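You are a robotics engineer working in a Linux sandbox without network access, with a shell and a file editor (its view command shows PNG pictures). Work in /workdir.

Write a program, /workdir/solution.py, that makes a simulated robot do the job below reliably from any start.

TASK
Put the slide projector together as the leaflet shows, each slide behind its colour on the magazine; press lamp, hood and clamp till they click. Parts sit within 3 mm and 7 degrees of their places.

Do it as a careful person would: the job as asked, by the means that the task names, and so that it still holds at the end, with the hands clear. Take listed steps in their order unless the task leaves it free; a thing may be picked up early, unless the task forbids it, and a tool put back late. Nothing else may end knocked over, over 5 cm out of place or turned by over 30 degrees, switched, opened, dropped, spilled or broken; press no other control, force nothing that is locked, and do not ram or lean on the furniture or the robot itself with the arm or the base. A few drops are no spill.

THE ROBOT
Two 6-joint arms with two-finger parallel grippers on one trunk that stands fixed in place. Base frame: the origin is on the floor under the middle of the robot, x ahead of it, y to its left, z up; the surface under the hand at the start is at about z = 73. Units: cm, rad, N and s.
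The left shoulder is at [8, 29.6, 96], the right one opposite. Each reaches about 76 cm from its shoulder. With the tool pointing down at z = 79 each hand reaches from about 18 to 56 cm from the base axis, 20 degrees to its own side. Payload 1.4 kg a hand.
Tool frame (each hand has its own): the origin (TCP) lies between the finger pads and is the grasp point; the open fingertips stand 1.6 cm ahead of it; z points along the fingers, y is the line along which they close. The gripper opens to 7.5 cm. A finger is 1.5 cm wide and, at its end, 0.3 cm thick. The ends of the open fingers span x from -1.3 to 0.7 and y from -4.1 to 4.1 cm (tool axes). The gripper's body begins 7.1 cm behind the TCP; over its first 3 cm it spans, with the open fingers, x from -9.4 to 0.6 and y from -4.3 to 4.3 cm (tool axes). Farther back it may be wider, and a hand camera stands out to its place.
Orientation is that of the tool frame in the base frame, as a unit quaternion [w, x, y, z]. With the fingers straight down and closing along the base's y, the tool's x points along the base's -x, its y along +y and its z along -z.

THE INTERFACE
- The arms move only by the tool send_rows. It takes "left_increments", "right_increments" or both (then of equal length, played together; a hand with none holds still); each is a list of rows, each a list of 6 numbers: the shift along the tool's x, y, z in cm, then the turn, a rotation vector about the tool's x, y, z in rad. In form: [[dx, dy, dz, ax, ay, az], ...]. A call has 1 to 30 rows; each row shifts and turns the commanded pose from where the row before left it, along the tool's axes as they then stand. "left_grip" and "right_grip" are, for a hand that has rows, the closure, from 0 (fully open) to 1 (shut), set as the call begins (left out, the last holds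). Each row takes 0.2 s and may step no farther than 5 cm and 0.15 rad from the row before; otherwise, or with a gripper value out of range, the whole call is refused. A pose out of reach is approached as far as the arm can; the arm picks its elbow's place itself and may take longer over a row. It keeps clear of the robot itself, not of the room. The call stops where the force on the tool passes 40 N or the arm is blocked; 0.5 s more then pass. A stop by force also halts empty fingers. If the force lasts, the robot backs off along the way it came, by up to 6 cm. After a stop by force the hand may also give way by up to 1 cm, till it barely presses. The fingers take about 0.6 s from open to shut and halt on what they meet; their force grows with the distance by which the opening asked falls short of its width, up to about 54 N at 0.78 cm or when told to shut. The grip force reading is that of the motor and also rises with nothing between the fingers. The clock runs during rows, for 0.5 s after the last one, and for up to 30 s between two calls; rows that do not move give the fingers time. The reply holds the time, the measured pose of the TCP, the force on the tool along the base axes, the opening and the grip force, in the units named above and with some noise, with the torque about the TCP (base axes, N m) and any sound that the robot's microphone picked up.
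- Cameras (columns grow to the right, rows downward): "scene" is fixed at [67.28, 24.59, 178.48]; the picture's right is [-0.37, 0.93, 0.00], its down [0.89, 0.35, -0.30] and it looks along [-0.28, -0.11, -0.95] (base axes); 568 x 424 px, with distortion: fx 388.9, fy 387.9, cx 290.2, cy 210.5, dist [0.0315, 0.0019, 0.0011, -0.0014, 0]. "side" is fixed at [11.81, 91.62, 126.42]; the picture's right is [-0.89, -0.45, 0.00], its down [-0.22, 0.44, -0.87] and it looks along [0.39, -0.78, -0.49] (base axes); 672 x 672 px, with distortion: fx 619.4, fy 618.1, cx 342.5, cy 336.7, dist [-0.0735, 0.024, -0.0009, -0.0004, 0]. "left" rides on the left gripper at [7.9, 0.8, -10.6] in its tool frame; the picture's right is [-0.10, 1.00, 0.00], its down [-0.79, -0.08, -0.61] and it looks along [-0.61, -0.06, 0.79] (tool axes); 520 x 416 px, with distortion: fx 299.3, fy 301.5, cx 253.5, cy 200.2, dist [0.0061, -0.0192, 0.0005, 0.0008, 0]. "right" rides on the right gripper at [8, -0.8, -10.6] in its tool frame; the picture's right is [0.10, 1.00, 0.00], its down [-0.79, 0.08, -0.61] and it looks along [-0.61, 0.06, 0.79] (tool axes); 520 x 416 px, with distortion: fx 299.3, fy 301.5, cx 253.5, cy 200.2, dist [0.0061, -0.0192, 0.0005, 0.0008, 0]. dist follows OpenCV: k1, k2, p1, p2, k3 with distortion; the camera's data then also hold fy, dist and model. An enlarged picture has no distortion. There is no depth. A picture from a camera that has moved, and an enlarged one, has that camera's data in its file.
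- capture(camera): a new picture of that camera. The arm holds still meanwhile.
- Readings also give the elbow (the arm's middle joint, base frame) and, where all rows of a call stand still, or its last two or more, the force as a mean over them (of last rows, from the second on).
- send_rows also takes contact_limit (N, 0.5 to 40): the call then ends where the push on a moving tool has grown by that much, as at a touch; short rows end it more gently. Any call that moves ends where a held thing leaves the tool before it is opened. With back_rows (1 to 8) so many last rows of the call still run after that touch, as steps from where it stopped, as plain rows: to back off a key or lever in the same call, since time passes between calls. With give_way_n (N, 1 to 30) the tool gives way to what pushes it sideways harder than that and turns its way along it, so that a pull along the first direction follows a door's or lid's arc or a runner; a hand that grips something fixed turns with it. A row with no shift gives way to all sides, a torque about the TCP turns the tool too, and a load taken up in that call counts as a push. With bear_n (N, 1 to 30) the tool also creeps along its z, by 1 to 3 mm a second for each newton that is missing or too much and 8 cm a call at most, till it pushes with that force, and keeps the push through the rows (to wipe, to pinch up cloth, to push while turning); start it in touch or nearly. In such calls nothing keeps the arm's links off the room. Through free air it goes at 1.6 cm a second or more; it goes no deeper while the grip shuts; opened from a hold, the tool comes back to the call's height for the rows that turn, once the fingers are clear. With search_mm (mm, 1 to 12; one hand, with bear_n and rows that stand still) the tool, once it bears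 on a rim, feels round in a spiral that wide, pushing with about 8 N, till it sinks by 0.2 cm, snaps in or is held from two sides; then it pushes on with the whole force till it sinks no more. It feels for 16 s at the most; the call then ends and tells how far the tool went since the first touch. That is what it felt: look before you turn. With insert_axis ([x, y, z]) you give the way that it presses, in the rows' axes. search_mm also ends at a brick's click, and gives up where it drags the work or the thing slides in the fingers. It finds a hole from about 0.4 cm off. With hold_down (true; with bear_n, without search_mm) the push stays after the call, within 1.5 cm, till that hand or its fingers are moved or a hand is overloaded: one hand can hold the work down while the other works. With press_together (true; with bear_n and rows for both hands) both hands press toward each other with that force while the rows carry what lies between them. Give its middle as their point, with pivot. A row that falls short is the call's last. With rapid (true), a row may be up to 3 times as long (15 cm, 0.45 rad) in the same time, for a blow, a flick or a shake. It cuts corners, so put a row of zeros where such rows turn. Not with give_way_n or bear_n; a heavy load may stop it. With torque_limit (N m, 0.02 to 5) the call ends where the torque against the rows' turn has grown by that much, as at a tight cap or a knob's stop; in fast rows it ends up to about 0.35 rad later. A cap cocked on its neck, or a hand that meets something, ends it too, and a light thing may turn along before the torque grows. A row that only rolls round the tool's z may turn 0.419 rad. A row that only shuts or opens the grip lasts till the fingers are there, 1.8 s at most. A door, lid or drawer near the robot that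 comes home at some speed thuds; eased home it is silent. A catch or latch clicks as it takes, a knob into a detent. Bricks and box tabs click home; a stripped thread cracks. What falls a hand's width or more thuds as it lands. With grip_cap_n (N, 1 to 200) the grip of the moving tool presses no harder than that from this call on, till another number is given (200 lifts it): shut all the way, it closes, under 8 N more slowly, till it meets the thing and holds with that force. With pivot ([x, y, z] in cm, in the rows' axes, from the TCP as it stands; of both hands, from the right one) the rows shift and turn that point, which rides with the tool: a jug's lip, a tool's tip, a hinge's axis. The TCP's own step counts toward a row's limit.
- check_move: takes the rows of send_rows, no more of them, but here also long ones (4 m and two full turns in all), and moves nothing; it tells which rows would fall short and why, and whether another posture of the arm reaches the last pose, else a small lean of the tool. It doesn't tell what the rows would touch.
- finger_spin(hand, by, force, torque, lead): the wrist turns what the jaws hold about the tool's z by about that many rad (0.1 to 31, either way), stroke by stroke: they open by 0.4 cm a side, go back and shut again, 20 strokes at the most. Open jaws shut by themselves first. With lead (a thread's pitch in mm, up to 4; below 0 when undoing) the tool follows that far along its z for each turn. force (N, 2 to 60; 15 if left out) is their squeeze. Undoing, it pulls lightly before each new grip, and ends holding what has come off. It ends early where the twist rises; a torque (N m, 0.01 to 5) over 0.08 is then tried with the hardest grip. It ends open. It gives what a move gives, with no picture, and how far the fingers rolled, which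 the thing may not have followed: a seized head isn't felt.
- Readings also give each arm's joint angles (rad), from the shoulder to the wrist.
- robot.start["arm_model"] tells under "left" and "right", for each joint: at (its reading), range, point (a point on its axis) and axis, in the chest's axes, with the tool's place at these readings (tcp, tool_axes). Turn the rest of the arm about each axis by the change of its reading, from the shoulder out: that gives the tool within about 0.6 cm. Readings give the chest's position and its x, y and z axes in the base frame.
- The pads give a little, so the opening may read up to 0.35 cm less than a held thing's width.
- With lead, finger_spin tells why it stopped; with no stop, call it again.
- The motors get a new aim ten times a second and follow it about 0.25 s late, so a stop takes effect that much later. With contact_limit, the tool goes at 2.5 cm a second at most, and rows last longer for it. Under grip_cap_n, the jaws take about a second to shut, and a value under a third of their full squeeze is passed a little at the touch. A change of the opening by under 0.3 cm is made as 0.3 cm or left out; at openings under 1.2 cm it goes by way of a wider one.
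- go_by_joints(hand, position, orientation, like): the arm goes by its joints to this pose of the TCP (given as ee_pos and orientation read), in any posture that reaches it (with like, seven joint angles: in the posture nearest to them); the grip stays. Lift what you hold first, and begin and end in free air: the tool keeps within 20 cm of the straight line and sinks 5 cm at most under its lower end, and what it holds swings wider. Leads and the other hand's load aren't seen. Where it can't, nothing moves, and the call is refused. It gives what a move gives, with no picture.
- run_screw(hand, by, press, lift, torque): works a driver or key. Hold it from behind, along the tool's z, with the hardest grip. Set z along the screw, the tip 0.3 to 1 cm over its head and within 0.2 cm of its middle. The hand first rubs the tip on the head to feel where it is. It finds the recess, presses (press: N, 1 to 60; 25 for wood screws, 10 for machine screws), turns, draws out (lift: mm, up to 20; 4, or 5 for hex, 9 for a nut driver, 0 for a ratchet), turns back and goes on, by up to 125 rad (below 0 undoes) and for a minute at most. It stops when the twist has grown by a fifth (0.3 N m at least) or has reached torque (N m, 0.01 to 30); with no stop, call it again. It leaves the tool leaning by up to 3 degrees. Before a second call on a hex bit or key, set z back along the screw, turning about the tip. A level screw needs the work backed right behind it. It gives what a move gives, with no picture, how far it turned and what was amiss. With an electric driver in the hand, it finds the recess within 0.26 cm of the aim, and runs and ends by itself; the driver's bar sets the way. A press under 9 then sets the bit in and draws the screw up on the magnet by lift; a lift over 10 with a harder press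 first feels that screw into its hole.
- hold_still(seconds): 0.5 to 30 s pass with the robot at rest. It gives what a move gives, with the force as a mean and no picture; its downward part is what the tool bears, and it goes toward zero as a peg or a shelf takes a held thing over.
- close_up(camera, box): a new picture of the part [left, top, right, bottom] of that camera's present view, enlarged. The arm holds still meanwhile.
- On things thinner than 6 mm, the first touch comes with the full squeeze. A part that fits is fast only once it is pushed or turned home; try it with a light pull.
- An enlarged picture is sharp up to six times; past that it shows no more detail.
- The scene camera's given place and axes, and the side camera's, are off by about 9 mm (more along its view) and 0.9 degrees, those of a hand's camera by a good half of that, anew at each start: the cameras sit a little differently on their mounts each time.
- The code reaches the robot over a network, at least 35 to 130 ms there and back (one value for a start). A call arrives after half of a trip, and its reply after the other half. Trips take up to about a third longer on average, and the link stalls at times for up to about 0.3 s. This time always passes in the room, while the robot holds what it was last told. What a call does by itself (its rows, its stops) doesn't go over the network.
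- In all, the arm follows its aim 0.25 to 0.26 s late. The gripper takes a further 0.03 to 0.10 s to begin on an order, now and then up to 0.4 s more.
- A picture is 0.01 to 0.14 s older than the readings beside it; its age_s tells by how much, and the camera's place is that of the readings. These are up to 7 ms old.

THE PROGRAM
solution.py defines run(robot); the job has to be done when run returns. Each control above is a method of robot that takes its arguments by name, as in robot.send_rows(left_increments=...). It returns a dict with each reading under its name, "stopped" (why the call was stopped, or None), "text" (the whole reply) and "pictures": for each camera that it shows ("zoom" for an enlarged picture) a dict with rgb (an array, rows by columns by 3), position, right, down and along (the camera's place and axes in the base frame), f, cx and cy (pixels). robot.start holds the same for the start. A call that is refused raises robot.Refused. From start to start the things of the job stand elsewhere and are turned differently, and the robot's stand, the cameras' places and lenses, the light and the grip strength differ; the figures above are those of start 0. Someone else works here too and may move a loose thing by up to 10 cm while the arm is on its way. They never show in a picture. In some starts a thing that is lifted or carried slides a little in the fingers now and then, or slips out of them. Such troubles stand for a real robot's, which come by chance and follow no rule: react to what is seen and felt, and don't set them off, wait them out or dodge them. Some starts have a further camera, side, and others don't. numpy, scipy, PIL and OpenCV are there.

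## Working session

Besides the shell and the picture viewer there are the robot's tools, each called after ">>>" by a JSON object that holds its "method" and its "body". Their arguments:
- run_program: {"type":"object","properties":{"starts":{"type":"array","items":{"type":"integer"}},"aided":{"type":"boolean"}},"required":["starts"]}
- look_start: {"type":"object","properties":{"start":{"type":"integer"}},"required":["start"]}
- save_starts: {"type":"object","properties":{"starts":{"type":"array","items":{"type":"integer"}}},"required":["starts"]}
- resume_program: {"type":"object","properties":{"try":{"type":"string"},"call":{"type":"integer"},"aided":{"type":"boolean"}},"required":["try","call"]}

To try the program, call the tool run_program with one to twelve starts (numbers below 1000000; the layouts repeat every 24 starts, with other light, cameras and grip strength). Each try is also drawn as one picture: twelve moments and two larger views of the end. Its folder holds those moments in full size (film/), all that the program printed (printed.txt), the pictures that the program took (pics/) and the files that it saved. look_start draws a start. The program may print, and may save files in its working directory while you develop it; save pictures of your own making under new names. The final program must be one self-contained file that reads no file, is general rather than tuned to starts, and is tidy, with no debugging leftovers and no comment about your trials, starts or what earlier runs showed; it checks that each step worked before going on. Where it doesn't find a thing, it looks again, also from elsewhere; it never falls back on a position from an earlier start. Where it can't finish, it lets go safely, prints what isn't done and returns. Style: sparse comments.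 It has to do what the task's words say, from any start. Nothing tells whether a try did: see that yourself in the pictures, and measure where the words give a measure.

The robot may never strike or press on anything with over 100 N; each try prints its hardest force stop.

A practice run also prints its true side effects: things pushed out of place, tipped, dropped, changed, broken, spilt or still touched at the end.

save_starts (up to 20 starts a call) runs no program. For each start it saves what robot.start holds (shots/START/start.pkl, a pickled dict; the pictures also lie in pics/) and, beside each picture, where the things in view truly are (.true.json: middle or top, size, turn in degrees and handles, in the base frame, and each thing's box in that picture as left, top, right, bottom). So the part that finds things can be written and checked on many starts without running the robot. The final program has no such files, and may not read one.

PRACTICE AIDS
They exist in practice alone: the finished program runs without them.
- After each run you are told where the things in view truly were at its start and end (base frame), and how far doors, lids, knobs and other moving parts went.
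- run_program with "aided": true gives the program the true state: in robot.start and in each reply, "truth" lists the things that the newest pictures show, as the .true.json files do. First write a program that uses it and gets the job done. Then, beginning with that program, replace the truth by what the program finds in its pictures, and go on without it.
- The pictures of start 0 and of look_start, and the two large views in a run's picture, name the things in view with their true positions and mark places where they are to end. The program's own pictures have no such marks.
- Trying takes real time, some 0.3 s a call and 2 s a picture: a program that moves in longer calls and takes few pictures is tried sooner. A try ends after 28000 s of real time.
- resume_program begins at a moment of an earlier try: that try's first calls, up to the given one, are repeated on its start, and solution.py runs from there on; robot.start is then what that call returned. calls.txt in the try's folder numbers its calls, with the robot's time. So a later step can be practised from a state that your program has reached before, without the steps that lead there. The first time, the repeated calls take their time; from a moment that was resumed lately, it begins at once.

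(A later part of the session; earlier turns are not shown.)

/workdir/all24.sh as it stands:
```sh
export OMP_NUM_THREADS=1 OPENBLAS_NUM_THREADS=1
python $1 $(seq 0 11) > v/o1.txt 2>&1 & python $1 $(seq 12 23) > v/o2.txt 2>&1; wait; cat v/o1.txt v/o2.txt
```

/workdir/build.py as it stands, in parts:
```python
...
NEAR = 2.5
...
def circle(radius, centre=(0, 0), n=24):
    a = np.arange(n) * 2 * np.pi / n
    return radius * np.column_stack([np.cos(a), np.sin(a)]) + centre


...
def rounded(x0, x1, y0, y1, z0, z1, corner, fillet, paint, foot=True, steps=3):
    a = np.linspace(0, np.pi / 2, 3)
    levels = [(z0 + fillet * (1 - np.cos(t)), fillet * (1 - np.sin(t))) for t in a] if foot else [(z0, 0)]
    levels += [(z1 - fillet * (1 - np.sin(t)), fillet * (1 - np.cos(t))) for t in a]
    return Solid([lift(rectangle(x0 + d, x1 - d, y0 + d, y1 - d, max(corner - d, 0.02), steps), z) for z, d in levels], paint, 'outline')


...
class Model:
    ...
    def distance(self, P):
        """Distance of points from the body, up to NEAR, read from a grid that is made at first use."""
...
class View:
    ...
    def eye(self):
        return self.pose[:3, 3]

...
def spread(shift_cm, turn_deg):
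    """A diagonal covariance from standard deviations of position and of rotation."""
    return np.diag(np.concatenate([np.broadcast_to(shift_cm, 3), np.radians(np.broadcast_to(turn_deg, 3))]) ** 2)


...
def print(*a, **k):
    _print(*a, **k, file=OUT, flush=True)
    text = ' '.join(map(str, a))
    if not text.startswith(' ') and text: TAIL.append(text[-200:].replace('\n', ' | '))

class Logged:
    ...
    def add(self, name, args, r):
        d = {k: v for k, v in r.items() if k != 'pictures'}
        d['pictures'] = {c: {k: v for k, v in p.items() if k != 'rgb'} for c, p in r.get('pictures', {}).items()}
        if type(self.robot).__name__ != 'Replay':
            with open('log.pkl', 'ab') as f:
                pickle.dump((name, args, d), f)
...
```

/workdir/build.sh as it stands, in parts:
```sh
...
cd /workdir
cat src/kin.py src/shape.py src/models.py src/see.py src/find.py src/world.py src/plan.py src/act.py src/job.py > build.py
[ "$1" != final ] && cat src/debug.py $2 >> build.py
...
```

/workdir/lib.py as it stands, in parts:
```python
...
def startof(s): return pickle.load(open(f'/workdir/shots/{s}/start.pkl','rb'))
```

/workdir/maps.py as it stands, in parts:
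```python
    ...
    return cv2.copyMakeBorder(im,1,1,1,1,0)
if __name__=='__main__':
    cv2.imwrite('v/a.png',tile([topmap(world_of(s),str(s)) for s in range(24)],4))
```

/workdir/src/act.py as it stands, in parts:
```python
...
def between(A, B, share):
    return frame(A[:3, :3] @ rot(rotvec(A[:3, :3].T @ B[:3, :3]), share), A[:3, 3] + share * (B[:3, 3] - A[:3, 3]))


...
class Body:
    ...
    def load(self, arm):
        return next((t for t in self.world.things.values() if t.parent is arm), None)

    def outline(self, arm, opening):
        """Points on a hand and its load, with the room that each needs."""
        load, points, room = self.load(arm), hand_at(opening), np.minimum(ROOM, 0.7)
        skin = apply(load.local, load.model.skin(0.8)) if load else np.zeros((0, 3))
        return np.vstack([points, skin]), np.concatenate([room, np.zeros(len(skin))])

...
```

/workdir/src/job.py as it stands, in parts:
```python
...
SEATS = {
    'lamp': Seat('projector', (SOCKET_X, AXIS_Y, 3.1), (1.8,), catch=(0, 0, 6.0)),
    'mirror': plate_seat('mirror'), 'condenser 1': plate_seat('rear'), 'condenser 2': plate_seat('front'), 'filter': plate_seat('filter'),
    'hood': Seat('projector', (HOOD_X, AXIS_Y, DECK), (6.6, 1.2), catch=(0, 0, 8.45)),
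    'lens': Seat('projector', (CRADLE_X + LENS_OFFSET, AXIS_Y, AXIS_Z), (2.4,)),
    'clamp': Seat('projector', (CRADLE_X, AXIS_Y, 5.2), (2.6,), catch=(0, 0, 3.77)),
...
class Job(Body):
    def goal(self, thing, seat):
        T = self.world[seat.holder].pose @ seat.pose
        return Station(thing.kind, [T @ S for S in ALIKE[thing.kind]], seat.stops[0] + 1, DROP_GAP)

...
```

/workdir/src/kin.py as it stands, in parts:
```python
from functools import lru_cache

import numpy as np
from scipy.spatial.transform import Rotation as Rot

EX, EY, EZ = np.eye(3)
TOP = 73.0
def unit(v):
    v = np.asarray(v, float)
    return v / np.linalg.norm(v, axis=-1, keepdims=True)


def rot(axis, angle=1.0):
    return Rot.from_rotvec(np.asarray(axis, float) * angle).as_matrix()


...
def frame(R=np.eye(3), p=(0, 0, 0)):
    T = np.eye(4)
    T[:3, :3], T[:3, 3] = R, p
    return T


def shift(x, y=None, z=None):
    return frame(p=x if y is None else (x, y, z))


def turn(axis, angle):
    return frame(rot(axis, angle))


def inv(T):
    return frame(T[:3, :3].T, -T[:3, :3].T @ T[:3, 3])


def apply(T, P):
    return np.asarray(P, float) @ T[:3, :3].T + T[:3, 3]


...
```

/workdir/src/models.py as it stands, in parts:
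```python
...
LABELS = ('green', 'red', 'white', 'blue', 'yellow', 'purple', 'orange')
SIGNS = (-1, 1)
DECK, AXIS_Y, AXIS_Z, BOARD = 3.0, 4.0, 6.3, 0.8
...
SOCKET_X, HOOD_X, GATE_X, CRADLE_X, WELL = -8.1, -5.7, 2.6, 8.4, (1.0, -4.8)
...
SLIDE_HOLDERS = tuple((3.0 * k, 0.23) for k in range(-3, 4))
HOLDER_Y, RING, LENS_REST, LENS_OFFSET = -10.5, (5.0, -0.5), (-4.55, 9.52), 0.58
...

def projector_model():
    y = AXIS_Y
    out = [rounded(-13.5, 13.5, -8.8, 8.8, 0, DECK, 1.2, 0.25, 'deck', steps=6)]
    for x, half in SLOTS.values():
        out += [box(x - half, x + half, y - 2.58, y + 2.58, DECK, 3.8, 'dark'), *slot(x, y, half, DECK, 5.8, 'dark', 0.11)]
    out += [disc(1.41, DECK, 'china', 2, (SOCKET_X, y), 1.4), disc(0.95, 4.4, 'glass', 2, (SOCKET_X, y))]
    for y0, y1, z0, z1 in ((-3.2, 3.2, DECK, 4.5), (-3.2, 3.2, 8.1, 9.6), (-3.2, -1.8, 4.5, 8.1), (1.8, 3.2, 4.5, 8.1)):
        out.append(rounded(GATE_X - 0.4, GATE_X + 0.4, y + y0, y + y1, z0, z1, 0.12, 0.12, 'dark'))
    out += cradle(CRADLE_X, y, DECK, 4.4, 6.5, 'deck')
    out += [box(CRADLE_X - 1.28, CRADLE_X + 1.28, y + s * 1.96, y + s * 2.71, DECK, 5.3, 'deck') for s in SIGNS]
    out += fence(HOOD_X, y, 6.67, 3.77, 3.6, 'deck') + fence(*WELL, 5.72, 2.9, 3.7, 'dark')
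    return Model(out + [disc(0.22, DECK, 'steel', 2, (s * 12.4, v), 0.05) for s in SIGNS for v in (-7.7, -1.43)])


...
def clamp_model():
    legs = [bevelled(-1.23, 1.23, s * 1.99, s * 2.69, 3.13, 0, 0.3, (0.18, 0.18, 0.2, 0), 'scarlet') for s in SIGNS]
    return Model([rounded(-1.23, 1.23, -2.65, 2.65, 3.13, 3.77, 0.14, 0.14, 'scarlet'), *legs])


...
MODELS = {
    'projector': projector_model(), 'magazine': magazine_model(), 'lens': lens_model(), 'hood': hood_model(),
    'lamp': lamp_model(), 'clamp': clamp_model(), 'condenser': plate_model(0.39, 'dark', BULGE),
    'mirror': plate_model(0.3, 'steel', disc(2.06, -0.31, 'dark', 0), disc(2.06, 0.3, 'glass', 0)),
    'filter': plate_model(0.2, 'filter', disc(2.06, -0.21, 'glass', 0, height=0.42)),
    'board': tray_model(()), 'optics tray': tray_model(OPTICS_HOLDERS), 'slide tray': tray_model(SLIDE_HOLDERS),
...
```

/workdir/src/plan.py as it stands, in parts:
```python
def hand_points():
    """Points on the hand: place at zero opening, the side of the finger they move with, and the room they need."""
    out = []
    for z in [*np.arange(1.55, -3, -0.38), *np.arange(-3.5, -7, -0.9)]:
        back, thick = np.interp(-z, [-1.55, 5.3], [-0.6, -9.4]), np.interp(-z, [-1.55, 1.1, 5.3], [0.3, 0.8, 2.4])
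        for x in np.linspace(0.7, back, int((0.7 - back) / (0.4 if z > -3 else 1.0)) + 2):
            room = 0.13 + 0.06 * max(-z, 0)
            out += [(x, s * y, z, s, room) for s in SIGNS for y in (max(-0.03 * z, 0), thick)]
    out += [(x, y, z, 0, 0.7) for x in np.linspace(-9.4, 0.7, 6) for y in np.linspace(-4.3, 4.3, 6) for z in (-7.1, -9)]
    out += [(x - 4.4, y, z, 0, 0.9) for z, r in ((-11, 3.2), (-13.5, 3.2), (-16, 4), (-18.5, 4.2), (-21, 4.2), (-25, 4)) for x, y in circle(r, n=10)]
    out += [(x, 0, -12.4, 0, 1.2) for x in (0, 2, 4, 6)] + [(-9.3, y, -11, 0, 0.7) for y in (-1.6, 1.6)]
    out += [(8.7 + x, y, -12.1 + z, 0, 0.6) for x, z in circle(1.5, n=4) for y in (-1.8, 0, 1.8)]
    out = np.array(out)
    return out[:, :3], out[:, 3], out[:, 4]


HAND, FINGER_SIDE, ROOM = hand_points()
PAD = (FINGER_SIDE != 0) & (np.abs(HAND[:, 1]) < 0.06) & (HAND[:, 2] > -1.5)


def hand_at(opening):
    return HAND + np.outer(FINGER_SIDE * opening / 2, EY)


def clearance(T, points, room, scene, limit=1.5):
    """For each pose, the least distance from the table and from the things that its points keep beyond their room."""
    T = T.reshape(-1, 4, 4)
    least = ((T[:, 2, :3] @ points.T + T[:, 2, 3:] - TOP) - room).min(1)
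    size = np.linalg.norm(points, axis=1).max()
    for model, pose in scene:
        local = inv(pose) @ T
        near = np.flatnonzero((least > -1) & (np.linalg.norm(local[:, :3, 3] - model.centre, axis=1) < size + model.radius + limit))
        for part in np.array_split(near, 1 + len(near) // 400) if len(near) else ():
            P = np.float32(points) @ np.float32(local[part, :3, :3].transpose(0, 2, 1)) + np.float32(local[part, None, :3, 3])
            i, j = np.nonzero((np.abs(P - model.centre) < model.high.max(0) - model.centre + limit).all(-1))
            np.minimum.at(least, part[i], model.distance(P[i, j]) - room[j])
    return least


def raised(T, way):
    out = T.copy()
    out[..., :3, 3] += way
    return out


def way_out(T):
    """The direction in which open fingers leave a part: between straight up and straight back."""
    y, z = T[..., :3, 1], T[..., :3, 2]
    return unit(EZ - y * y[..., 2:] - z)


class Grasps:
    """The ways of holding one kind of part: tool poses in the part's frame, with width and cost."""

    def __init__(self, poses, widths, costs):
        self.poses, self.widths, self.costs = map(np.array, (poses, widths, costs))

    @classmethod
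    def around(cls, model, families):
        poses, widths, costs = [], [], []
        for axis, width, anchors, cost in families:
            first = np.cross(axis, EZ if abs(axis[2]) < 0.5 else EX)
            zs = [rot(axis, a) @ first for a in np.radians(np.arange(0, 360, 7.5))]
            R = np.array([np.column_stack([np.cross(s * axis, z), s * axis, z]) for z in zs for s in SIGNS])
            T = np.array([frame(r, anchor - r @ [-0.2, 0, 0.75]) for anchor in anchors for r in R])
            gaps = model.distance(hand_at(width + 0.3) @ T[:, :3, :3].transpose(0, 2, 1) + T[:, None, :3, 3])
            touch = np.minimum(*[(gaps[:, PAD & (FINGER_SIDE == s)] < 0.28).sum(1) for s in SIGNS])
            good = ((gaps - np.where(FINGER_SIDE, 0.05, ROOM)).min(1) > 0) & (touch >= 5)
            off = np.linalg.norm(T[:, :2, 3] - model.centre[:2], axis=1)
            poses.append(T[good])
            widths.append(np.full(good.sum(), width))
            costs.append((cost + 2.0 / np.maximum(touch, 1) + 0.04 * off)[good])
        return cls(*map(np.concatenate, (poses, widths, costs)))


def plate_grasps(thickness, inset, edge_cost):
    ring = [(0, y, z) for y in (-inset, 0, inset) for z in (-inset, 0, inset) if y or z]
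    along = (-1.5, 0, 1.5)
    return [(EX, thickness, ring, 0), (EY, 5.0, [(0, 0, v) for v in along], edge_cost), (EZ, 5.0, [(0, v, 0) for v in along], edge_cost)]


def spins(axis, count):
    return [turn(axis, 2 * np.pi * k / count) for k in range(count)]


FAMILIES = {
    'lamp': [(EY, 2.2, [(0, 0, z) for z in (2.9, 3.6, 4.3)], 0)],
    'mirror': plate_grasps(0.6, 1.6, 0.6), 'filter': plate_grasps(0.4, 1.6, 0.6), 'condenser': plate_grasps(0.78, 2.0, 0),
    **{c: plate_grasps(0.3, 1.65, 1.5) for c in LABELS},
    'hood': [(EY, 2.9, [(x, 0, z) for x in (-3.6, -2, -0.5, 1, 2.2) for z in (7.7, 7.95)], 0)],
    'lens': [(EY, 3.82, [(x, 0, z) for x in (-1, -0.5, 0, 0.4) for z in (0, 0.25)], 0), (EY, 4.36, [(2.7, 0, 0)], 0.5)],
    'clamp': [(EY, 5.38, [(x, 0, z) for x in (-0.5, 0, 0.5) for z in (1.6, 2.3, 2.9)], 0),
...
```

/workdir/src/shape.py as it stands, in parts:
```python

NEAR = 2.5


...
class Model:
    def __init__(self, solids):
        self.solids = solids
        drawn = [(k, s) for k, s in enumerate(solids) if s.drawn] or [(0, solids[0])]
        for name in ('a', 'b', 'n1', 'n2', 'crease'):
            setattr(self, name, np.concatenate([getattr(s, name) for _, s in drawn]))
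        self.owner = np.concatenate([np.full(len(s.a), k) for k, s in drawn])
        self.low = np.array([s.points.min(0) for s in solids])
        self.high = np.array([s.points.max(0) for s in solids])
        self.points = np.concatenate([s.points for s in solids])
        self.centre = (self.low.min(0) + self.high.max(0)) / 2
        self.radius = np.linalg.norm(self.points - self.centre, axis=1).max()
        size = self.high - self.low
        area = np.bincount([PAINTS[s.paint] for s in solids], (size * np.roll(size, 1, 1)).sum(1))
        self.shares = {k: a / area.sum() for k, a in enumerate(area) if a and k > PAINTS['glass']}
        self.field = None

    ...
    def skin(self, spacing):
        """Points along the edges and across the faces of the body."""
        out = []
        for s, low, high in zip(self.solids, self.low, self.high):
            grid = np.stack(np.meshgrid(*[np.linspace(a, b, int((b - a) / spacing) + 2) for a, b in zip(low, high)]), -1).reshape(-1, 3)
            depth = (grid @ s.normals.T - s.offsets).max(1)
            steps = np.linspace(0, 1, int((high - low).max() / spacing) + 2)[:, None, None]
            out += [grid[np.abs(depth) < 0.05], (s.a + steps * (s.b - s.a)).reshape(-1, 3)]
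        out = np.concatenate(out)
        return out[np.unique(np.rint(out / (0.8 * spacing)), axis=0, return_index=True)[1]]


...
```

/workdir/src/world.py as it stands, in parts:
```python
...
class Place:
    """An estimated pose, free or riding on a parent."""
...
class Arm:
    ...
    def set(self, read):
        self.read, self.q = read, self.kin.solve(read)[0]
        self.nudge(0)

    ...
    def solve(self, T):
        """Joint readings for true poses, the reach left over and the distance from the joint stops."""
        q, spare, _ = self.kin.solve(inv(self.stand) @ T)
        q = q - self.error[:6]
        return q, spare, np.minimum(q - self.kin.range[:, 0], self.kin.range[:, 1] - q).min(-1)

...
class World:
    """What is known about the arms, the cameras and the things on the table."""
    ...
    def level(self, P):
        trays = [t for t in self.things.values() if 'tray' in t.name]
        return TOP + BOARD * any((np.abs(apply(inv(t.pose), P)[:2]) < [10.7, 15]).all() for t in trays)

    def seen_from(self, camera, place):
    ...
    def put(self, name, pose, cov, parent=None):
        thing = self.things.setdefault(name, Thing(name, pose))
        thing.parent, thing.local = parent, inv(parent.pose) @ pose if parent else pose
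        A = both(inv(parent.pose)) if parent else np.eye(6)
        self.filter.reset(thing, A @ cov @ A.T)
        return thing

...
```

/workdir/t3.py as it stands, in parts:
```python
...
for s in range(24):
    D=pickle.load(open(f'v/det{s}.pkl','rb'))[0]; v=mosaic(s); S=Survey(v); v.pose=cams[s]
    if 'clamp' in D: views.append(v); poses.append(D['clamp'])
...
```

```bash
cd /workdir && cp -r src src_v1 && python - <<'EOF'
import re
s=open('src/plan.py').read()
head=s[:s.index('class Grasps:')]
new='''class Grasps:
    """The ways of holding one kind of part: tool poses in the part's frame, with width and cost."""

    def __init__(self, poses, widths, costs):
        self.poses, self.widths, self.costs = map(np.array, (poses, widths, costs))

    @classmethod
    def around(cls, model, families):
        """Each family is a closing axis, a width, points on the part, spots on the pads that meet them, and a cost."""
        poses, widths, costs = [], [], []
        for axis, width, anchors, spots, cost in families:
            first = np.cross(axis, EZ if abs(axis[2]) < 0.5 else EX)
            zs = [rot(axis, a) @ first for a in np.radians(np.arange(0, 360, 7.5))]
            R = np.array([np.column_stack([np.cross(s * axis, z), s * axis, z]) for z in zs for s in SIGNS])
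            for x, z, least, dearer in spots:
                T = np.array([frame(r, anchor - r @ [x, 0, z]) for anchor in anchors for r in R])
                gaps = model.distance(hand_at(width + 0.3) @ T[:, :3, :3].transpose(0, 2, 1) + T[:, None, :3, 3])
                touch = np.minimum(*[(gaps[:, PAD & (FINGER_SIDE == s)] < 0.28).sum(1) for s in SIGNS])
                good = ((gaps - np.where(FINGER_SIDE, 0.05, ROOM)).min(1) > 0) & (touch >= least)
                lever = np.linalg.norm(np.cross(T[:, :3, 3] + z * T[:, :3, 2] - model.centre, axis)[:, :2], axis=1)
                poses.append(T[good])
                widths.append(np.full(good.sum(), width))
                costs.append((cost + dearer + 2.0 / np.maximum(touch, 1) + 0.04 * lever)[good])
        return cls(*map(np.concatenate, (poses, widths, costs)))


FULL, TIP, CORNERS = [(-0.2, 0.75, 5, 0)], [(0.05, 1.1, 3, 0.4)], [(0.55, 1.4, 1, 0.6), (-0.45, 1.4, 1, 0.6)]


def plate_grasps(thickness, inset, edge_cost):
    ring = [(0, y, z) for y in (-inset, 0, inset) for z in (-inset, 0, inset) if y or z]
    along, spots = (-1.6, -0.8, 0, 0.8, 1.6), FULL + TIP + CORNERS
    return [(EX, thickness, ring, FULL, 0), (EY, 5.0, [(0, 0, v) for v in along], spots, edge_cost), (EZ, 5.0, [(0, v, 0) for v in along], spots, edge_cost)]


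def spins(axis, count):
    return [turn(axis, 2 * np.pi * k / count) for k in range(count)]


FAMILIES = {
    'lamp': [(EY, 2.2, [(0, 0, z) for z in (2.6, 3.2, 3.8, 4.5)], FULL + TIP, 0), (EZ, 6.0, [(0, 0, 3.0)], FULL + TIP, 1.0)],
    'mirror': plate_grasps(0.6, 1.6, 0.6), 'filter': plate_grasps(0.4, 1.6, 0.6), 'condenser': plate_grasps(0.78, 2.0, 0),
    **{c: plate_grasps(0.3, 1.65, 1.5) for c in LABELS},
    'hood': [(EY, 2.9, [(x, 0, z) for x in (-4.1, -3, -1.8, -0.5, 1, 2.2) for z in (7.6, 7.95)], FULL + TIP, 0)],
    'lens': [(EY, 3.82, [(x, 0, 0) for x in (-1.6, -1, -0.5, 0, 0.4)], FULL + TIP, 0), (EY, 4.36, [(2.7, 0, 0)], FULL + TIP, 0.5),
             (EY, 4.3, [(3.4, 0, 0), (-3.3, 0, 0)], FULL + TIP, 0.7)],
    'clamp': [(EY, 5.38, [(x, 0, z) for x in (-0.6, 0, 0.6) for z in (0.9, 1.6, 2.3, 3.1)], FULL, 0),
              *[(EY, 0.7, [(x, s * 2.34, z) for x in (-0.6, 0.6) for z in (0.9, 1.7)], FULL + TIP, 1) for s in SIGNS],
              (EZ, 0.64, [(x, y, 3.45) for x in (-0.6, 0.6) for y in (-1, 0, 1)], FULL + TIP, 1),
              (EZ, 3.77, [(x, s * 2.34, 1.885) for x in (-0.5, 0.5) for s in SIGNS], FULL, 1),
              (EX, 2.46, [(0, y, 3.2) for y in (-2.2, 0, 2.2)], FULL + TIP, 0.5)],
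    'magazine': [(EY, 5.67, [(x, 0, 1.7) for x in (-4, -2, 0, 2, 4)], FULL, 0), (EX, 0.32, [(-5.5, y, 1.8) for y in (-0.6, 0.6)], FULL, 1.5),
                 *[(EY, 0.9, [(x, s * 2.38, 1.6) for x in (-2.25, -0.75, 0.75, 2.25)], FULL, 0.7) for s in SIGNS]],
    'projector': [(EX, 0.8, [(GATE_X, AXIS_Y + y, 8.7) for y in (-2.4, -1.2, 0, 1.2, 2.4)], FULL, 0.3), (EY, 6.4, [(GATE_X, AXIS_Y, 8.2)], FULL, 0)]}
SQUARE = [a @ b for a in spins(EX, 4) for b in spins(EZ, 2)]
ALIKE = {'lamp': spins(EZ, 36), 'lens': spins(EX, 36), 'mirror': spins(EX, 4), 'filter': SQUARE, 'condenser': SQUARE, 'clamp': spins(EZ, 2),
         'hood': [np.eye(4)], 'magazine': [np.eye(4)], **{c: [a @ b for a in spins(EX, 2) for b in spins(EZ, 2)] for c in LABELS}}
ROUND = {'lamp': EZ, 'lens': EX}
STANDS = {'lamp': [turn(EY, np.pi / 2)], 'lens': [np.eye(4)], 'hood': [np.eye(4)], 'magazine': [np.eye(4)],
          'condenser': [*spins(EX, 4), *spins(EY, 4)[1::2]], 'clamp': spins(EY, 4), **{c: spins(EY, 4)[1::2] for c in ('mirror', 'filter', *LABELS)}}
HOLDERS = {'mirror': ('optics tray', [-7.5]), 'filter': ('optics tray', [7.5]), 'condenser': ('optics tray', [-2.5, 2.5]),
           **{c: ('slide tray', [x for x, _ in SLIDE_HOLDERS]) for c in LABELS}}
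PICK_GAP, DROP_GAP, BACK_OFF, REGRASP = 0.45, 0.28, 5.0, 2.5


@lru_cache(None)
def grasps_of(kind):
    return Grasps.around(MODELS[kind], FAMILIES[kind])


def ease(arm, T, lift):
    """The cost of working at tool poses: infinite out of reach, least upright and well within it."""
    q, spare, free = arm.solve(T)
    cost = np.full(len(T), np.inf)
    k = np.flatnonzero((spare > 0.5) & (free > 0.06))
    for way in (lift * EZ, BACK_OFF * way_out(T[k])) if len(k) else ():
        _, more_spare, more_free = arm.solve(raised(T[k], way))
        spare[k], free[k] = np.minimum(spare[k], more_spare + 0.3), np.minimum(free[k], more_free + 0.02)
    wrist = T[:, :2, 3] + T[:, :2, :3] @ arm.kin.wrist - arm.kin.base[:2]
    k = (spare > 0.5) & (free > 0.06) & (wrist[:, 0] > 8) & (np.linalg.norm(wrist, axis=1) > 15)
    cost[k] = (np.maximum(1.2 - spare / 3, 0) ** 2 + np.maximum(1 - free / 0.25, 0) ** 2 + 2.0 * (1 + T[:, 2, 2]) ** 2 + 0.5 * (1 + T[:, 2, 2]))[k]
    return cost


def eases(arms, T, lift):
    """The same for each arm, leaving out poses that are too flat or that go into the table."""
    cost = np.full((len(arms), len(T)), np.inf)
    k = np.flatnonzero(T[:, 2, 2] < -0.3)
    k = k[(T[k, 2, :3] @ HULL.T).min(1) + T[k, 2, 3] > TOP - 0.15]
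    cost[:, k] = [ease(arm, T[k], lift) for arm in arms] if len(k) else 0
    return cost


class Station:
    """Like poses of a part at one place, with the cost of each grasp there, by arm, in the best of them."""

    def __init__(self, kind, poses, gaps=PICK_GAP, extra=0.0, holder=None, stops=(1.0,)):
        self.model, self.poses, self.holder, self.stops = MODELS[kind], np.array(poses), holder, stops
        self.gaps, self.extra = np.broadcast_to(gaps, len(poses)), np.broadcast_to(extra, len(poses))

    def rate(self, arms, scene, grasps, itself=()):
        T = (self.poses[:, None] @ grasps.poses).reshape(-1, 4, 4)
        opening = np.minimum(grasps.widths + 2 * self.gaps[:, None], 7.5).ravel()
        cost = eases(arms, T, max(self.stops[0] + 1, 3))
        for width in np.unique(opening):
            k, least = np.flatnonzero((opening == width) & np.isfinite(cost).any(0)), NEAR
            for back, up in ((0, 0.2), (1.2, 0), (2.8, 0), (BACK_OFF, 0), (0, 2.5)):
                least = np.minimum(least, clearance(raised(T[k], back * way_out(T[k]) + up * EZ), hand_at(width), ROOM, [*scene, *itself * (up < 1)]))
                cost[:, k[least <= 0]] = np.inf
                k, least = k[least > 0], least[least > 0]
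            cost[:, k] += 0.8 * np.maximum(1 - least / 0.3, 0)
        cost = cost.reshape(len(arms), len(self.poses), -1) + self.extra[:, None]
        self.grasps, self.cost, self.best = grasps, cost.min(1), cost.argmin(1)
        return self

    def tool(self, a, g):
        k = self.best[a, g]
        return self.poses[k] @ self.grasps.poses[g], min(self.grasps.widths[g] + 2 * self.gaps[k], 7.5)


def lying(thing):
    """The pose of a thing; a round one is spun so that its y axis is level."""
    T, axis = thing.pose, ROUND.get(thing.kind)
    level = np.cross(EZ, T[:3, :3] @ axis) if axis is not None else np.zeros(3)
    return T @ frame(Rot.align_vectors([axis, unit(level) @ T[:3, :3]], [axis, EY])[0].as_matrix()) if np.linalg.norm(level) > 0.3 else T


def swung(thing, angle):
    return shift(thing.centre) @ turn(EZ, angle) @ shift(-thing.centre) @ lying(thing)


def start_station(thing, rough):
    """Where a part is taken; if rough, also with the fingers barely open, or askew so that they turn it as they close."""
    poses = [lying(thing) @ S for S in (ALIKE[thing.kind] if thing.kind in ROUND else [np.eye(4)])]
    ways = [(T, PICK_GAP, 0, 0) for T in poses] + [(T, 0.24, 1.0, 0) for T in poses if rough]
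    if rough and thing.parent is None:
        halves = spins(ROUND[thing.kind], 2) if thing.kind in ROUND else [np.eye(4)]
        ways += [(swung(thing, s * a) @ S, 0.5 + 3 * a, 1.5 + 4 * a * a, s * a) for a in np.radians([12, 24, 36, 48]) for s in SIGNS for S in halves]
    poses, gaps, extra, skews = zip(*ways)
    station = Station(thing.kind, poses, gaps, extra)
    station.skews = skews
    return station


def resting(model, R, P):
    return frame(R, P - [*(R @ model.centre)[:2], (model.points @ R[2]).min()])


def on_table(world, P, margin):
    return cv2.pointPolygonTest(np.float32(world.outline[:, :2]), (float(P[0]), float(P[1])), True) > margin


def free_spots(world, thing, scene, count=10):
    """Level places, well inside the table or a tray, that are far from everything and handy for an arm."""
    size = np.sort(thing.model.high.max(0) - thing.model.centre)[1]
    ring = np.column_stack([circle(size + 0.3, n=8), np.zeros(8)])
    spots = [(x, y, level) for x in np.arange(27, 64, 2.0) for y in np.arange(-58, 74, 2.0) for level in [world.level([x, y, TOP])]
             if on_table(world, (x, y), size + 3) and (world.level(ring + [x, y, TOP]) == level).all()]
    T, room = np.array([shift(p) for p in spots]), np.zeros(len(spots))
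    for radius in [0.4 * size, *(size + np.arange(0, 8))]:
        points = np.array([(x, y, z + 0.25 * max(radius - size, 0)) for x, y in circle(radius, n=int(4 * radius) + 4) for z in (0.7, 2.5)])
        free = clearance(T, points, np.full(len(points), 0.55), scene) > 0
        T, room = (T[free], room[free]) if radius <= size + 0.1 else (T, room + free * (room >= radius - size - 1.1))
    reach = np.min([np.abs(np.linalg.norm(T[:, :2, 3] - arm.kin.base[:2], axis=1) - 42) for arm in world.arms], 0)
    chosen = []
    for P in T[np.argsort(0.2 * reach + 0.06 * np.linalg.norm(T[:, :3, 3] - thing.centre, axis=1) - room), :3, 3]:
        if len(chosen) < count and all(np.linalg.norm(P - Q) > 7 for Q in chosen):
            chosen.append(P)
    return chosen


def rests(world, thing, scene):
    """Stations at which a part can be put down to be taken anew."""
    kind, model, out = thing.kind, thing.model, []
    twists = [turn(ROUND[kind], a) for a in np.radians([0, 20, -20, 180, 160, 200])] if kind in ROUND else [np.eye(4)]
    for P in free_spots(world, thing, scene):
        poses = np.array([resting(model, (heading @ S)[:3, :3], P) for S in STANDS[kind] for heading in spins(EZ, 18)])
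        skin = model.skin(0.8)
        room = clearance(raised(poses, 1.0 * EZ), skin, np.full(len(skin), 0.8), scene)
        far = 0.015 * np.linalg.norm(P - thing.centre)
        out += [Station(kind, [T @ S for S in twists], extra=far) for T in poses[room > 0]
                if all(world.level(Q) == P[2] and on_table(world, Q, 0) for Q in apply(T, model.centre + 0.6 * (skin[::9] - model.centre)))]
    tray, places = HOLDERS.get(kind, (None, ()))
    for x in places if tray in world.things else ():
        T = world[tray].pose @ shift(x, HOLDER_Y, BOARD + 2.5)
        if clearance(raised(T, 1.0 * EZ), skin := model.skin(0.8), np.full(len(skin), 0.5), world.scene([thing, world[tray]]))[0] > 0:
            out += [Station(kind, [T @ S], DROP_GAP, 0.5, world[tray], (1.9,)) for S in (ALIKE[kind] if kind == 'condenser' else SQUARE)]
    return out


class Move:
    """One pick and place: the arm, the grasp, the two stations and the cost of all that is still to do."""

    def __init__(self, a, g, first, second, cost):
        self.a, self.g, self.first, self.second, self.cost = a, g, first, second, cost


def cheapest(cost):
    return np.unravel_index(cost.argmin(), cost.shape)


def shortlist(cost, count=24):
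    order = [k[np.isfinite(c[k])] for c in cost for k in [np.argsort(c)]]
    return [g for k in order if len(k) for g in k[(np.linspace(0, 1, count) ** 1.5 * (len(k) - 1)).astype(int)]]


def connect(world, thing, start, goal, scene):
    """The first move of the cheapest way between two rated stations, with up to two rests in between."""
    arms, grasps = world.arms, start.grasps
    taking, leaving = start.cost + grasps.costs, goal.cost + grasps.costs
    a, g = cheapest(taking + goal.cost)
    direct = Move(a, g, start, goal, taking[a, g] + goal.cost[a, g])
    if direct.cost <= taking.min() + leaving.min() + REGRASP:
        return direct
    stations = rests(world, thing, scene)
    if not stations:
        return direct
    wanted = np.unique(shortlist(taking) + shortlist(leaving) + shortlist(grasps.costs[None], 60))
    some = Grasps(grasps.poses[wanted], grasps.widths[wanted], grasps.costs[wanted])
    T = np.concatenate([s.poses for s in stations])[:, None] @ some.poses
    cost = eases(arms, T.reshape(-1, 4, 4), 3).reshape(len(arms), len(T), -1) + np.concatenate([s.extra for s in stations])[:, None]
    cost = np.minimum.reduceat(cost, np.cumsum([0] + [len(s.poses) for s in stations[:-1]]), 1).transpose(1, 0, 2)
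    rated = set()
    while len(rated) < 200:
        holding, waiting = [leaving[:, wanted]], []
        for _ in range(2):
            waiting.append((cost + holding[-1]).min((1, 2)) + REGRASP)
            holding.append((cost + waiting[-1][:, None, None]).min(0) + some.costs)
        level, a, g = cheapest(total := np.array(holding[1:]) + start.cost[:, wanted])
        if total.min() >= direct.cost:
            break
        path = [(cost[:, a, g] + waiting[level]).argmin()]
        if level:
            path.append((cost[(slice(None), *cheapest(cost[path[0]] + holding[1]))] + waiting[0]).argmin())
        if rated.issuperset(path):
            return Move(a, wanted[g], start, stations[path[0]].rate(arms, scene, grasps), total.min())
        for k in set(path) - rated:
            cost[k] = stations[k].rate(arms, scene, some).cost
            rated.add(k)
    return direct


def plan_pick(world, thing, goal, favour=None):
    arms, scene, grasps = world.arms, world.scene([thing]), grasps_of(thing.kind)
    goal.rate(arms, scene, grasps)
    for rough in (False, True):
        start = start_station(thing, rough).rate(arms, scene, grasps, [(thing.model, thing.pose)])
        if favour:
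            start.cost[favour.a, favour.g] -= 0.5
        move = connect(world, thing, start, goal, scene)
        if move.cost < 11:
            break
    return move
'''
head=head.replace('''def hand_at(opening):''','''HULL = HAND[ConvexHull(HAND).vertices]


def hand_at(opening):''').replace('''& (HAND[:, 2] > -1.5)


HULL''','''& (HAND[:, 2] > -1.5)
HULL''')
open('src/plan.py','w').write(head+new)
k=open('src/kin.py').read().replace('from scipy.spatial.transform','from scipy.spatial import ConvexHull\nfrom scipy.spatial.transform')
open('src/kin.py','w').write(k)
w=open('src/world.py').read()
w=w.replace('''        trays = [t for t in self.things.values() if 'tray' in t.name]
        return TOP + BOARD * any((np.abs(apply(inv(t.pose), P)[:2]) < [10.7, 15]).all() for t in trays)
''','''        """The height of what lies under points: the table, a tray or the projector's deck."""
        height = np.zeros(np.shape(P)[:-1])
        for name, half, top in (('optics tray', (10.7, 15), BOARD), ('slide tray', (10.7, 15), BOARD), ('projector', (13.5, 8.8), DECK)):
            if name in self.things:
                height = np.maximum(height, top * (np.abs(apply(inv(self[name].pose), P)[..., :2]) < half).all(-1))
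        return TOP + height
''')
open('src/world.py','w').write(w)
m=open('src/models.py').read()
m=m.replace("rounded(-1.23, 1.23, -2.65, 2.65, 3.13, 3.77, 0.14, 0.14, 'scarlet')","rounded(-1.23, 1.23, -2.69, 2.69, 3.13, 3.77, 0.04, 0.12, 'scarlet', foot=False)")
open('src/models.py','w').write(m)
EOF
cat dev.py | head -30
cat > t4.py <<'EOF'
from lib import *
import time
def world_of(s):
    D,out=pickle.load(open(f'v/det{s}.pkl','rb')); W=World(startof(s)); W.outline=out
    for n,T in D.items(): W.put(n,T,spread(.1,1))
    for n in ('mirror','filter',*LABELS): W[n].parent=Place(np.eye(4))
    return W
def seats(W):
    P=W['projector'].pose; M=P@shift(*WELL,DECK)
    return [(n,P@s.pose,s.stops) for n,s in SEATS.items()]+[(c,M@shift(1.5*(k-3),0,2.875),(2.7,)) for k,c in enumerate(LABELS)]
def runplan(W,only=None):
    line=''; tot=0
    for n,G,stops in seats(W):
        t=W[n]; goal=Station(t.kind,[G@S for S in ALIKE[t.kind]],DROP_GAP,stops=stops)
        if n in LABELS[1:-1] or (only and n not in only): t.local=G; continue
        m=plan_pick(W,t,goal); tot+=min(m.cost,20)
        if np.isfinite(m.cost):
            k=m.first.best[m.a,m.g]
            if m.cost>3 or m.second is not goal: line+=f" {n[:4]}{'' if m.second is goal else '*'}{'~' if m.first.skews[k] else '!' if m.first.extra[k] else ''}{m.cost:.1f}"
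        else: line+=f" {n[:4].upper()}:"+('s' if not np.isfinite(m.first.cost.min()) else '')+('g' if not np.isfinite(goal.cost.min()) else '')
        t.local=G
    return line,tot
if __name__=='__main__':
  for s in map(int,sys.argv[1:]):
        t0=time.time(); W=world_of(s); P=W['projector']
        X=float(os.environ.get('X',99)); edge=W.outline[:,0].min()
        d=max(X-P.local[0,3], edge+1-apply(P.pose,P.model.points)[:,0].min())
        P.local=shift(min(d,0),0,0)@P.local
        line,tot=runplan(W); print(s,f'x={P.local[0,3]:.0f}',line,f'{time.time()-t0:.0f}s',flush=True)
EOF
export OMP_NUM_THREADS=1 OPENBLAS_NUM_THREADS=1; time X=42 python t4.py 0 5
```

```text
import sys, json, pickle, glob, os
sys.path.insert(0, '/workdir/src')
import numpy as np, cv2
np.set_printoptions(precision=3, suppress=True, linewidth=170)
from kin import *
def loadpic(path):
    path = path.replace('.png', '')
    d = {k: np.array(v) if isinstance(v, list) else v for k, v in json.load(open(path + '.json')).items()}
    d['rgb'] = cv2.imread(path + '.png')[:, :, ::-1].copy()
    return d
def loadlog(run):
    out = []
    with open(run + '/log.pkl', 'rb') as f:
        while True:
            try: out.append(pickle.load(f))
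            except EOFError: return out
def camT(p): return frame(Rot.from_matrix(np.stack([p['right'], p['down'], p['along']], 1)).as_matrix(), p['position'])
def pproj(p, P, T=None):
    Q = apply(inv(camT(p) if T is None else T), P)
    return Q[..., :2] / Q[..., 2:] * p['f'] + [p['cx'], p['cy']]
def rect(p, F, u0, u1, v0, v1, s=50, T=None, gamma=.7, grid=1):
    U, V = np.meshgrid(np.arange(u0, u1, 1 / s), np.arange(v1, v0, -1 / s))
    px = pproj(p, apply(F, np.stack([U, V, 0 * U], -1)), T).astype(np.float32)
    im = cv2.remap(p['rgb'], px[..., 0], px[..., 1], cv2.INTER_CUBIC)[:, :, ::-1]
    im = (255 * (im / 255.) ** gamma).astype(np.uint8).copy()
    for u in np.arange(np.ceil(u0), u1, grid):
        for v in np.arange(np.ceil(v0), v1, grid):
            cv2.drawMarker(im, (int(round((u - u0) * s)), int(round((v1 - v) * s))), (0, 255, 255) if u and v else (0, 0, 255), cv2.MARKER_CROSS, 5)
        cv2.putText(im, '%d' % u, (int((u - u0) * s) - 5, 12), 0, .4, (255, 0, 255))
    for v in np.arange(np.ceil(v0), v1, grid): cv2.putText(im, '%d' % v, (2, int((v1 - v) * s) + 4), 0, .4, (255, 0, 255))
0 x=42  lamp*5.1 clam*4.6 74s
5 x=49  lamp*4.4 hood*~9.9 lens~4.9 clam*6.3 53s
real	2m8.050s
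user	2m6.244s
sys	0m0.679s
```

```bash
cd /workdir && export OMP_NUM_THREADS=1 OPENBLAS_NUM_THREADS=1; X=42 python -m cProfile -s cumtime t4.py 0 2>&1 | head -40 | cut -c1-150; python -c "
from lib import *
print(len(HAND),len(HULL),{k:len(grasps_of(k).poses) for k in FAMILIES if k not in LABELS[1:]})"
```

```text
0 x=42  lamp*5.1 clam*4.6 77s
         3435836 function calls (3419551 primitive calls) in 78.080 seconds

   Ordered by: cumulative time

   ncalls  tottime  percall  cumtime  percall filename:lineno(function)
    520/1    0.007    0.000   78.081   78.081 {built-in method builtins.exec}
        1    0.000    0.000   78.081   78.081 t4.py:1(<module>)
        1    0.001    0.001   77.339   77.339 t4.py:11(runplan)
       11    0.001    0.000   77.337    7.031 plan.py:297(plan_pick)
       65    0.073    0.001   74.017    1.139 plan.py:155(rate)
      908   40.378    0.044   73.821    0.081 plan.py:28(clearance)
   121884   23.739    0.000   23.739    0.000 {method 'reduce' of 'numpy.ufunc' objects}
    65260    0.069    0.000   23.329    0.000 {method 'all' of 'numpy.ndarray' objects}
    65414    0.036    0.000   23.260    0.000 _methods.py:66(_all)
       11    0.022    0.002   11.293    1.027 plan.py:261(connect)
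    13622    5.323    0.000    6.389    0.000 shape.py:92(distance)
    57193    0.064    0.000    3.174    0.000 fromnumeric.py:51(_wrapfunc)
    32190    0.032    0.000    3.172    0.000 fromnumeric.py:2018(nonzero)
    32190    3.072    0.000    3.072    0.000 {method 'nonzero' of 'numpy.ndarray' objects}
       10    0.000    0.000    1.829    0.183 plan.py:120(grasps_of)
       10    0.516    0.052    1.829    0.183 plan.py:61(around)
       71    0.004    0.000    1.452    0.020 __init__.py:1(<module>)
        2    0.010    0.005    1.294    0.647 plan.py:226(rests)
    16789    0.300    0.000    0.904    0.000 world.py:186(level)
      939    0.003    0.000    0.749    0.001 {built-in method builtins.all}
    13689    0.013    0.000    0.744    0.000 plan.py:236(<genexpr>)
    631/1    0.004    0.000    0.732    0.732 <frozen importlib._bootstrap>:1349(_find_and_load)
    629/1    0.003    0.000    0.732    0.732 <frozen importlib._bootstrap>:1304(_find_and_load_unlocked)
    601/1    0.002    0.000    0.732    0.732 <frozen importlib._bootstrap>:911(_load_unlocked)
    491/1    0.001    0.000    0.732    0.732 <frozen importlib._bootstrap_external>:1017(exec_module)
   1478/3    0.008    0.000    0.731    0.244 <frozen importlib._bootstrap>:480(_call_with_frames_removed)
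        1    0.000    0.000    0.730    0.730 lib.py:1(<module>)
    69007    0.320    0.000    0.629    0.000 kin.py:38(inv)
    26670    0.160    0.000    0.560    0.000 numeric.py:1482(moveaxis)
    13551    0.518    0.000    0.518    0.000 {method 'at' of 'numpy.ufunc' objects}
        1    0.000    0.000    0.494    0.494 dev.py:1(<module>)
   106195    0.164    0.000    0.446    0.000 kin.py:24(frame)
        2    0.008    0.004    0.446    0.223 plan.py:207(free_spots)
       67    0.032    0.000    0.442    0.007 plan.py:139(eases)
874 32 {'lamp': 960, 'mirror': 4608, 'filter': 4608, 'condenser': 4008, 'green': 4608, 'hood': 616, 'lens': 765, 'clamp': 3084, 'magazine': 597, 'projector': 273}
```

```bash
cd /workdir && python - <<'EOF'
s=open('src/plan.py').read()
a=s.index('def clearance('); b=s.index('def raised(')
s=s[:a]+'''def clearance(T, points, room, scene, limit=0.3):
    """For each pose, the least distance from the table and from the things that its points keep beyond their room; exact up to limit."""
    T, fill = np.float32(T).reshape(-1, 4, 4), np.minimum(np.arange(-(-len(points) // BUNCH) * BUNCH), len(points) - 1).reshape(-1, BUNCH)
    points, room = np.float32(points)[fill], np.broadcast_to(np.float32(room), len(points))[fill]
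    middle = (points.min(1) + points.max(1)) / 2
    size = (np.linalg.norm(points - middle[:, None], axis=2) + room).max(1) + limit
    centres, least = middle @ T[:, :3, :3].transpose(0, 2, 1) + T[:, None, :3, 3], np.full(len(T), limit, np.float32)
    i, j = np.nonzero(centres[..., 2] < TOP + size)
    np.minimum.at(least, i, ((points[j] @ T[i, 2, :3, None])[..., 0] + T[i, 2, 3:] - TOP - room[j]).min(1))
    i, j = np.nonzero((centres[..., 2] < TOP + 14 + size) & (least > -1)[:, None])
    low, high = (centres[i, j] - size[j, None]).T.copy(), (centres[i, j] + size[j, None]).T.copy()
    for model, pose in scene:
        corners = apply(pose, model.corners)
        k = np.flatnonzero(np.all([(high[n] > corners[:, n].min()) & (low[n] < corners[:, n].max()) for n in range(3)], 0))
        if len(k):
            gaps = model.distance(apply(inv(pose), centres[i[k], j[k]]))
            k = k[(gaps < size[j[k]] + 0.1) & (least[i[k]] > -0.1)]
            local = np.float32(inv(pose)) @ T[i[k]]
            P = points[j[k]] @ local[:, :3, :3].transpose(0, 2, 1) + local[:, None, :3, 3]
            np.minimum.at(least, i[k], (model.distance(P) - room[j[k]]).min(1))
    return least


'''+s[b:]
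s=s.replace('''    out = np.array(out)
    return out[:, :3], out[:, 3], out[:, 4]''','''    out = np.array(out)
    out = out[bunched(out[:, :3] + np.outer(out[:, 3], 9 * EY))]
    return out[:, :3], out[:, 3], out[:, 4]''')
s=s.replace("free = clearance(T, points, np.full(len(points), 0.55), scene) > 0","free = clearance(T, points, 0.55, scene) > 0")
s=s.replace("skin, np.full(len(skin), 0.8), scene)","skin, 0.8, scene)").replace("skin := model.skin(0.8), np.full(len(skin), 0.5),","skin, 0.5,")
s=s.replace("    kind, model, out = thing.kind, thing.model, []","    kind, model, skin, out = thing.kind, thing.model, thing.model.skin(0.8), []").replace("        skin = model.skin(0.8)\n","")
s=s.replace('''        out += [Station(kind, [T @ S for S in twists], extra=far) for T in poses[room > 0]
                if all(world.level(Q) == P[2] and on_table(world, Q, 0) for Q in apply(T, model.centre + 0.6 * (skin[::9] - model.centre)))]
''','''        for T in poses[room > 0]:
            if (world.level(apply(T, 0.3 * model.centre + 0.7 * model.corners)) == P[2]).all():
                out.append(Station(kind, [T @ S for S in twists], extra=far))
''')
open('src/plan.py','w').write(s)
s=open('src/shape.py').read()
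s=s.replace("NEAR = 2.5\n",'''NEAR, BUNCH = 2.5, 12


def bunched(P):
    """An order of points in which each run of BUNCH lies close together."""
    if len(P) <= BUNCH:
        return np.arange(len(P))
    halves = np.split(np.argsort(P[:, np.ptp(P, axis=0).argmax()], kind='stable'), [-(-len(P) // (2 * BUNCH)) * BUNCH])
    return np.concatenate([k[bunched(P[k])] for k in halves])
''')
s=s.replace('''        self.centre = (self.low.min(0) + self.high.max(0)) / 2
''','''        self.corners = np.array(list(product(*zip(self.low.min(0), self.high.max(0)))))
        self.centre = self.corners.mean(0)
''')
s=s.replace('''        return out[np.unique(np.rint(out / (0.8 * spacing)), axis=0, return_index=True)[1]]''','''        out = out[np.unique(np.rint(out / (0.8 * spacing)), axis=0, return_index=True)[1]]
        return out[bunched(out)]''')
open('src/shape.py','w').write(s)
k=open('src/kin.py').read().replace('from functools import lru_cache\n','from functools import lru_cache\nfrom itertools import product\n')
open('src/kin.py','w').write(k)
EOF
export OMP_NUM_THREADS=1 OPENBLAS_NUM_THREADS=1; X=42 python -m cProfile -s tottime t4.py 0 2>&1 | head -20 | cut -c1-150
```

```text
0 x=42  lamp*5.1 clam*4.6 10s
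         2654201 function calls (2637731 primitive calls) in 10.805 seconds

   Ordered by: internal time

   ncalls  tottime  percall  cumtime  percall filename:lineno(function)
     8463    4.714    0.001    5.288    0.001 shape.py:101(distance)
      898    1.943    0.002    7.350    0.008 plan.py:29(clearance)
   168113    0.595    0.000    0.595    0.000 {method 'reduce' of 'numpy.ufunc' objects}
       10    0.482    0.048    1.765    0.176 plan.py:70(around)
    26511    0.210    0.000    0.210    0.000 {method 'astype' of 'numpy.ndarray' objects}
    36859    0.189    0.000    0.215    0.000 kin.py:43(apply)
      215    0.184    0.001    0.190    0.001 {built-in method builtins.sum}
      370    0.134    0.000    0.230    0.001 kin.py:85(_angles)
    20230    0.113    0.000    0.113    0.000 {method 'nonzero' of 'numpy.ndarray' objects}
    59895    0.094    0.000    0.134    0.000 _twodim_base_impl.py:176(eye)
    43431    0.092    0.000    0.142    0.000 numeric.py:1420(normalize_axis_tuple)
    22564    0.086    0.000    0.174    0.000 kin.py:39(inv)
     4600    0.082    0.000    0.245    0.000 world.py:186(level)
    59752    0.074    0.000    0.207    0.000 kin.py:25(frame)
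```

```bash
cd /workdir && X=42 bash all24.sh t4.py; echo; bash all24.sh t4.py
```

```text
0 x=42  lamp*5.1 clam*4.6 9s
1 x=42  clam*5.6 3s
2 x=42  lamp*4.8 3s
3 x=42  CLAM: 4s
4 x=44  lamp*4.3 hood3.4 CLAM: 5s
5 x=49  lamp*4.4 hood*~9.9 lens~4.9 clam*6.3 4s
6 x=50  lamp*4.7 cond*4.4 clam*6.6 maga*3.9 4s
7 x=50  lens*6.2 clam*7.8 3s
8 x=42  lamp*4.3 hood*3.8 4s
9 x=42  lamp*4.1 clam*5.6 3s
10 x=42  lamp*5.4 cond*4.6 clam~3.6 5s
11 x=44  lamp*4.5 clam*5.9 2s
12 x=42  lamp*5.4 8s
13 x=50  LAMP:s lens*4.8 CLAM: 5s
14 x=49  hood*4.4 lens*5.4 CLAM: 6s
15 x=42  lamp*4.2 3s
16 x=42  lamp*5.1 hood~7.2 3s
17 x=42  lamp*3.9 3s
18 x=44  cond*5.9 hood~7.2 lens*8.3 CLAM: 5s
19 x=42  lamp*4.7 hood*3.9 clam*5.2 4s
20 x=50  lamp*5.1 cond*3.5 clam*7.1 3s
21 x=42  lamp*6.0 hood~4.8 clam*~13.4 4s
22 x=50  lamp*5.5 hood3.8 LENS:s 2s
23 x=49  hood~5.7 lens3.6 clam*~11.2 maga*7.4 2s

0 x=51  lamp*4.6 HOOD: clam*3.9 maga*3.5 6s
1 x=49  hood~4.4 clam*8.9 2s
2 x=47  lamp*3.7 3s
3 x=50  clam*6.9 3s
4 x=54  lamp*4.3 hood3.5 clam*9.0 3s
5 x=59  lamp*4.2 cond*4.5 HOOD:g lens~5.0 clam*~10.0 3s
6 x=55  lamp*4.1 cond*4.7 clam*9.8 maga*3.9 gree3.4 3s
7 x=56  lens*7.0 clam*11.8 3s
8 x=47  hood*3.8 2s
9 x=49  clam*5.7 maga*3.5 2s
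10 x=51  lamp*5.1 cond*4.6 clam*4.6 maga*3.4 3s
11 x=51  lamp*4.0 clam*5.1 maga*3.8 2s
12 x=46  lamp*5.1 lens*4.0 6s
13 x=55  lamp*4.9 lens*5.0 CLAM: MAGA:g 5s
14 x=54  hood*4.5 lens*6.9 CLAM: 4s
15 x=45  lamp*3.7 3s
16 x=50  lamp*4.9 hood~7.2 2s
17 x=53  lamp*3.9 hood*8.0 2s
18 x=54  cond*8.1 HOOD:g lens*~9.9 clam*5.2 maga*5.3 3s
19 x=48  lamp*6.0 hood*4.1 clam*5.3 3s
20 x=55  lamp*4.6 MIRR: cond*3.7 clam*8.1 maga*8.9 3s
21 x=51  lamp*5.4 hood~6.5 clam*9.9 3s
22 x=63  lamp*5.6 cond*5.5 cond*6.2 HOOD:g LENS:s clam*6.0 maga*6.4 3s
23 x=55  hood~5.7 lens~3.9 clam*~9.3 maga*6.8 3s
```

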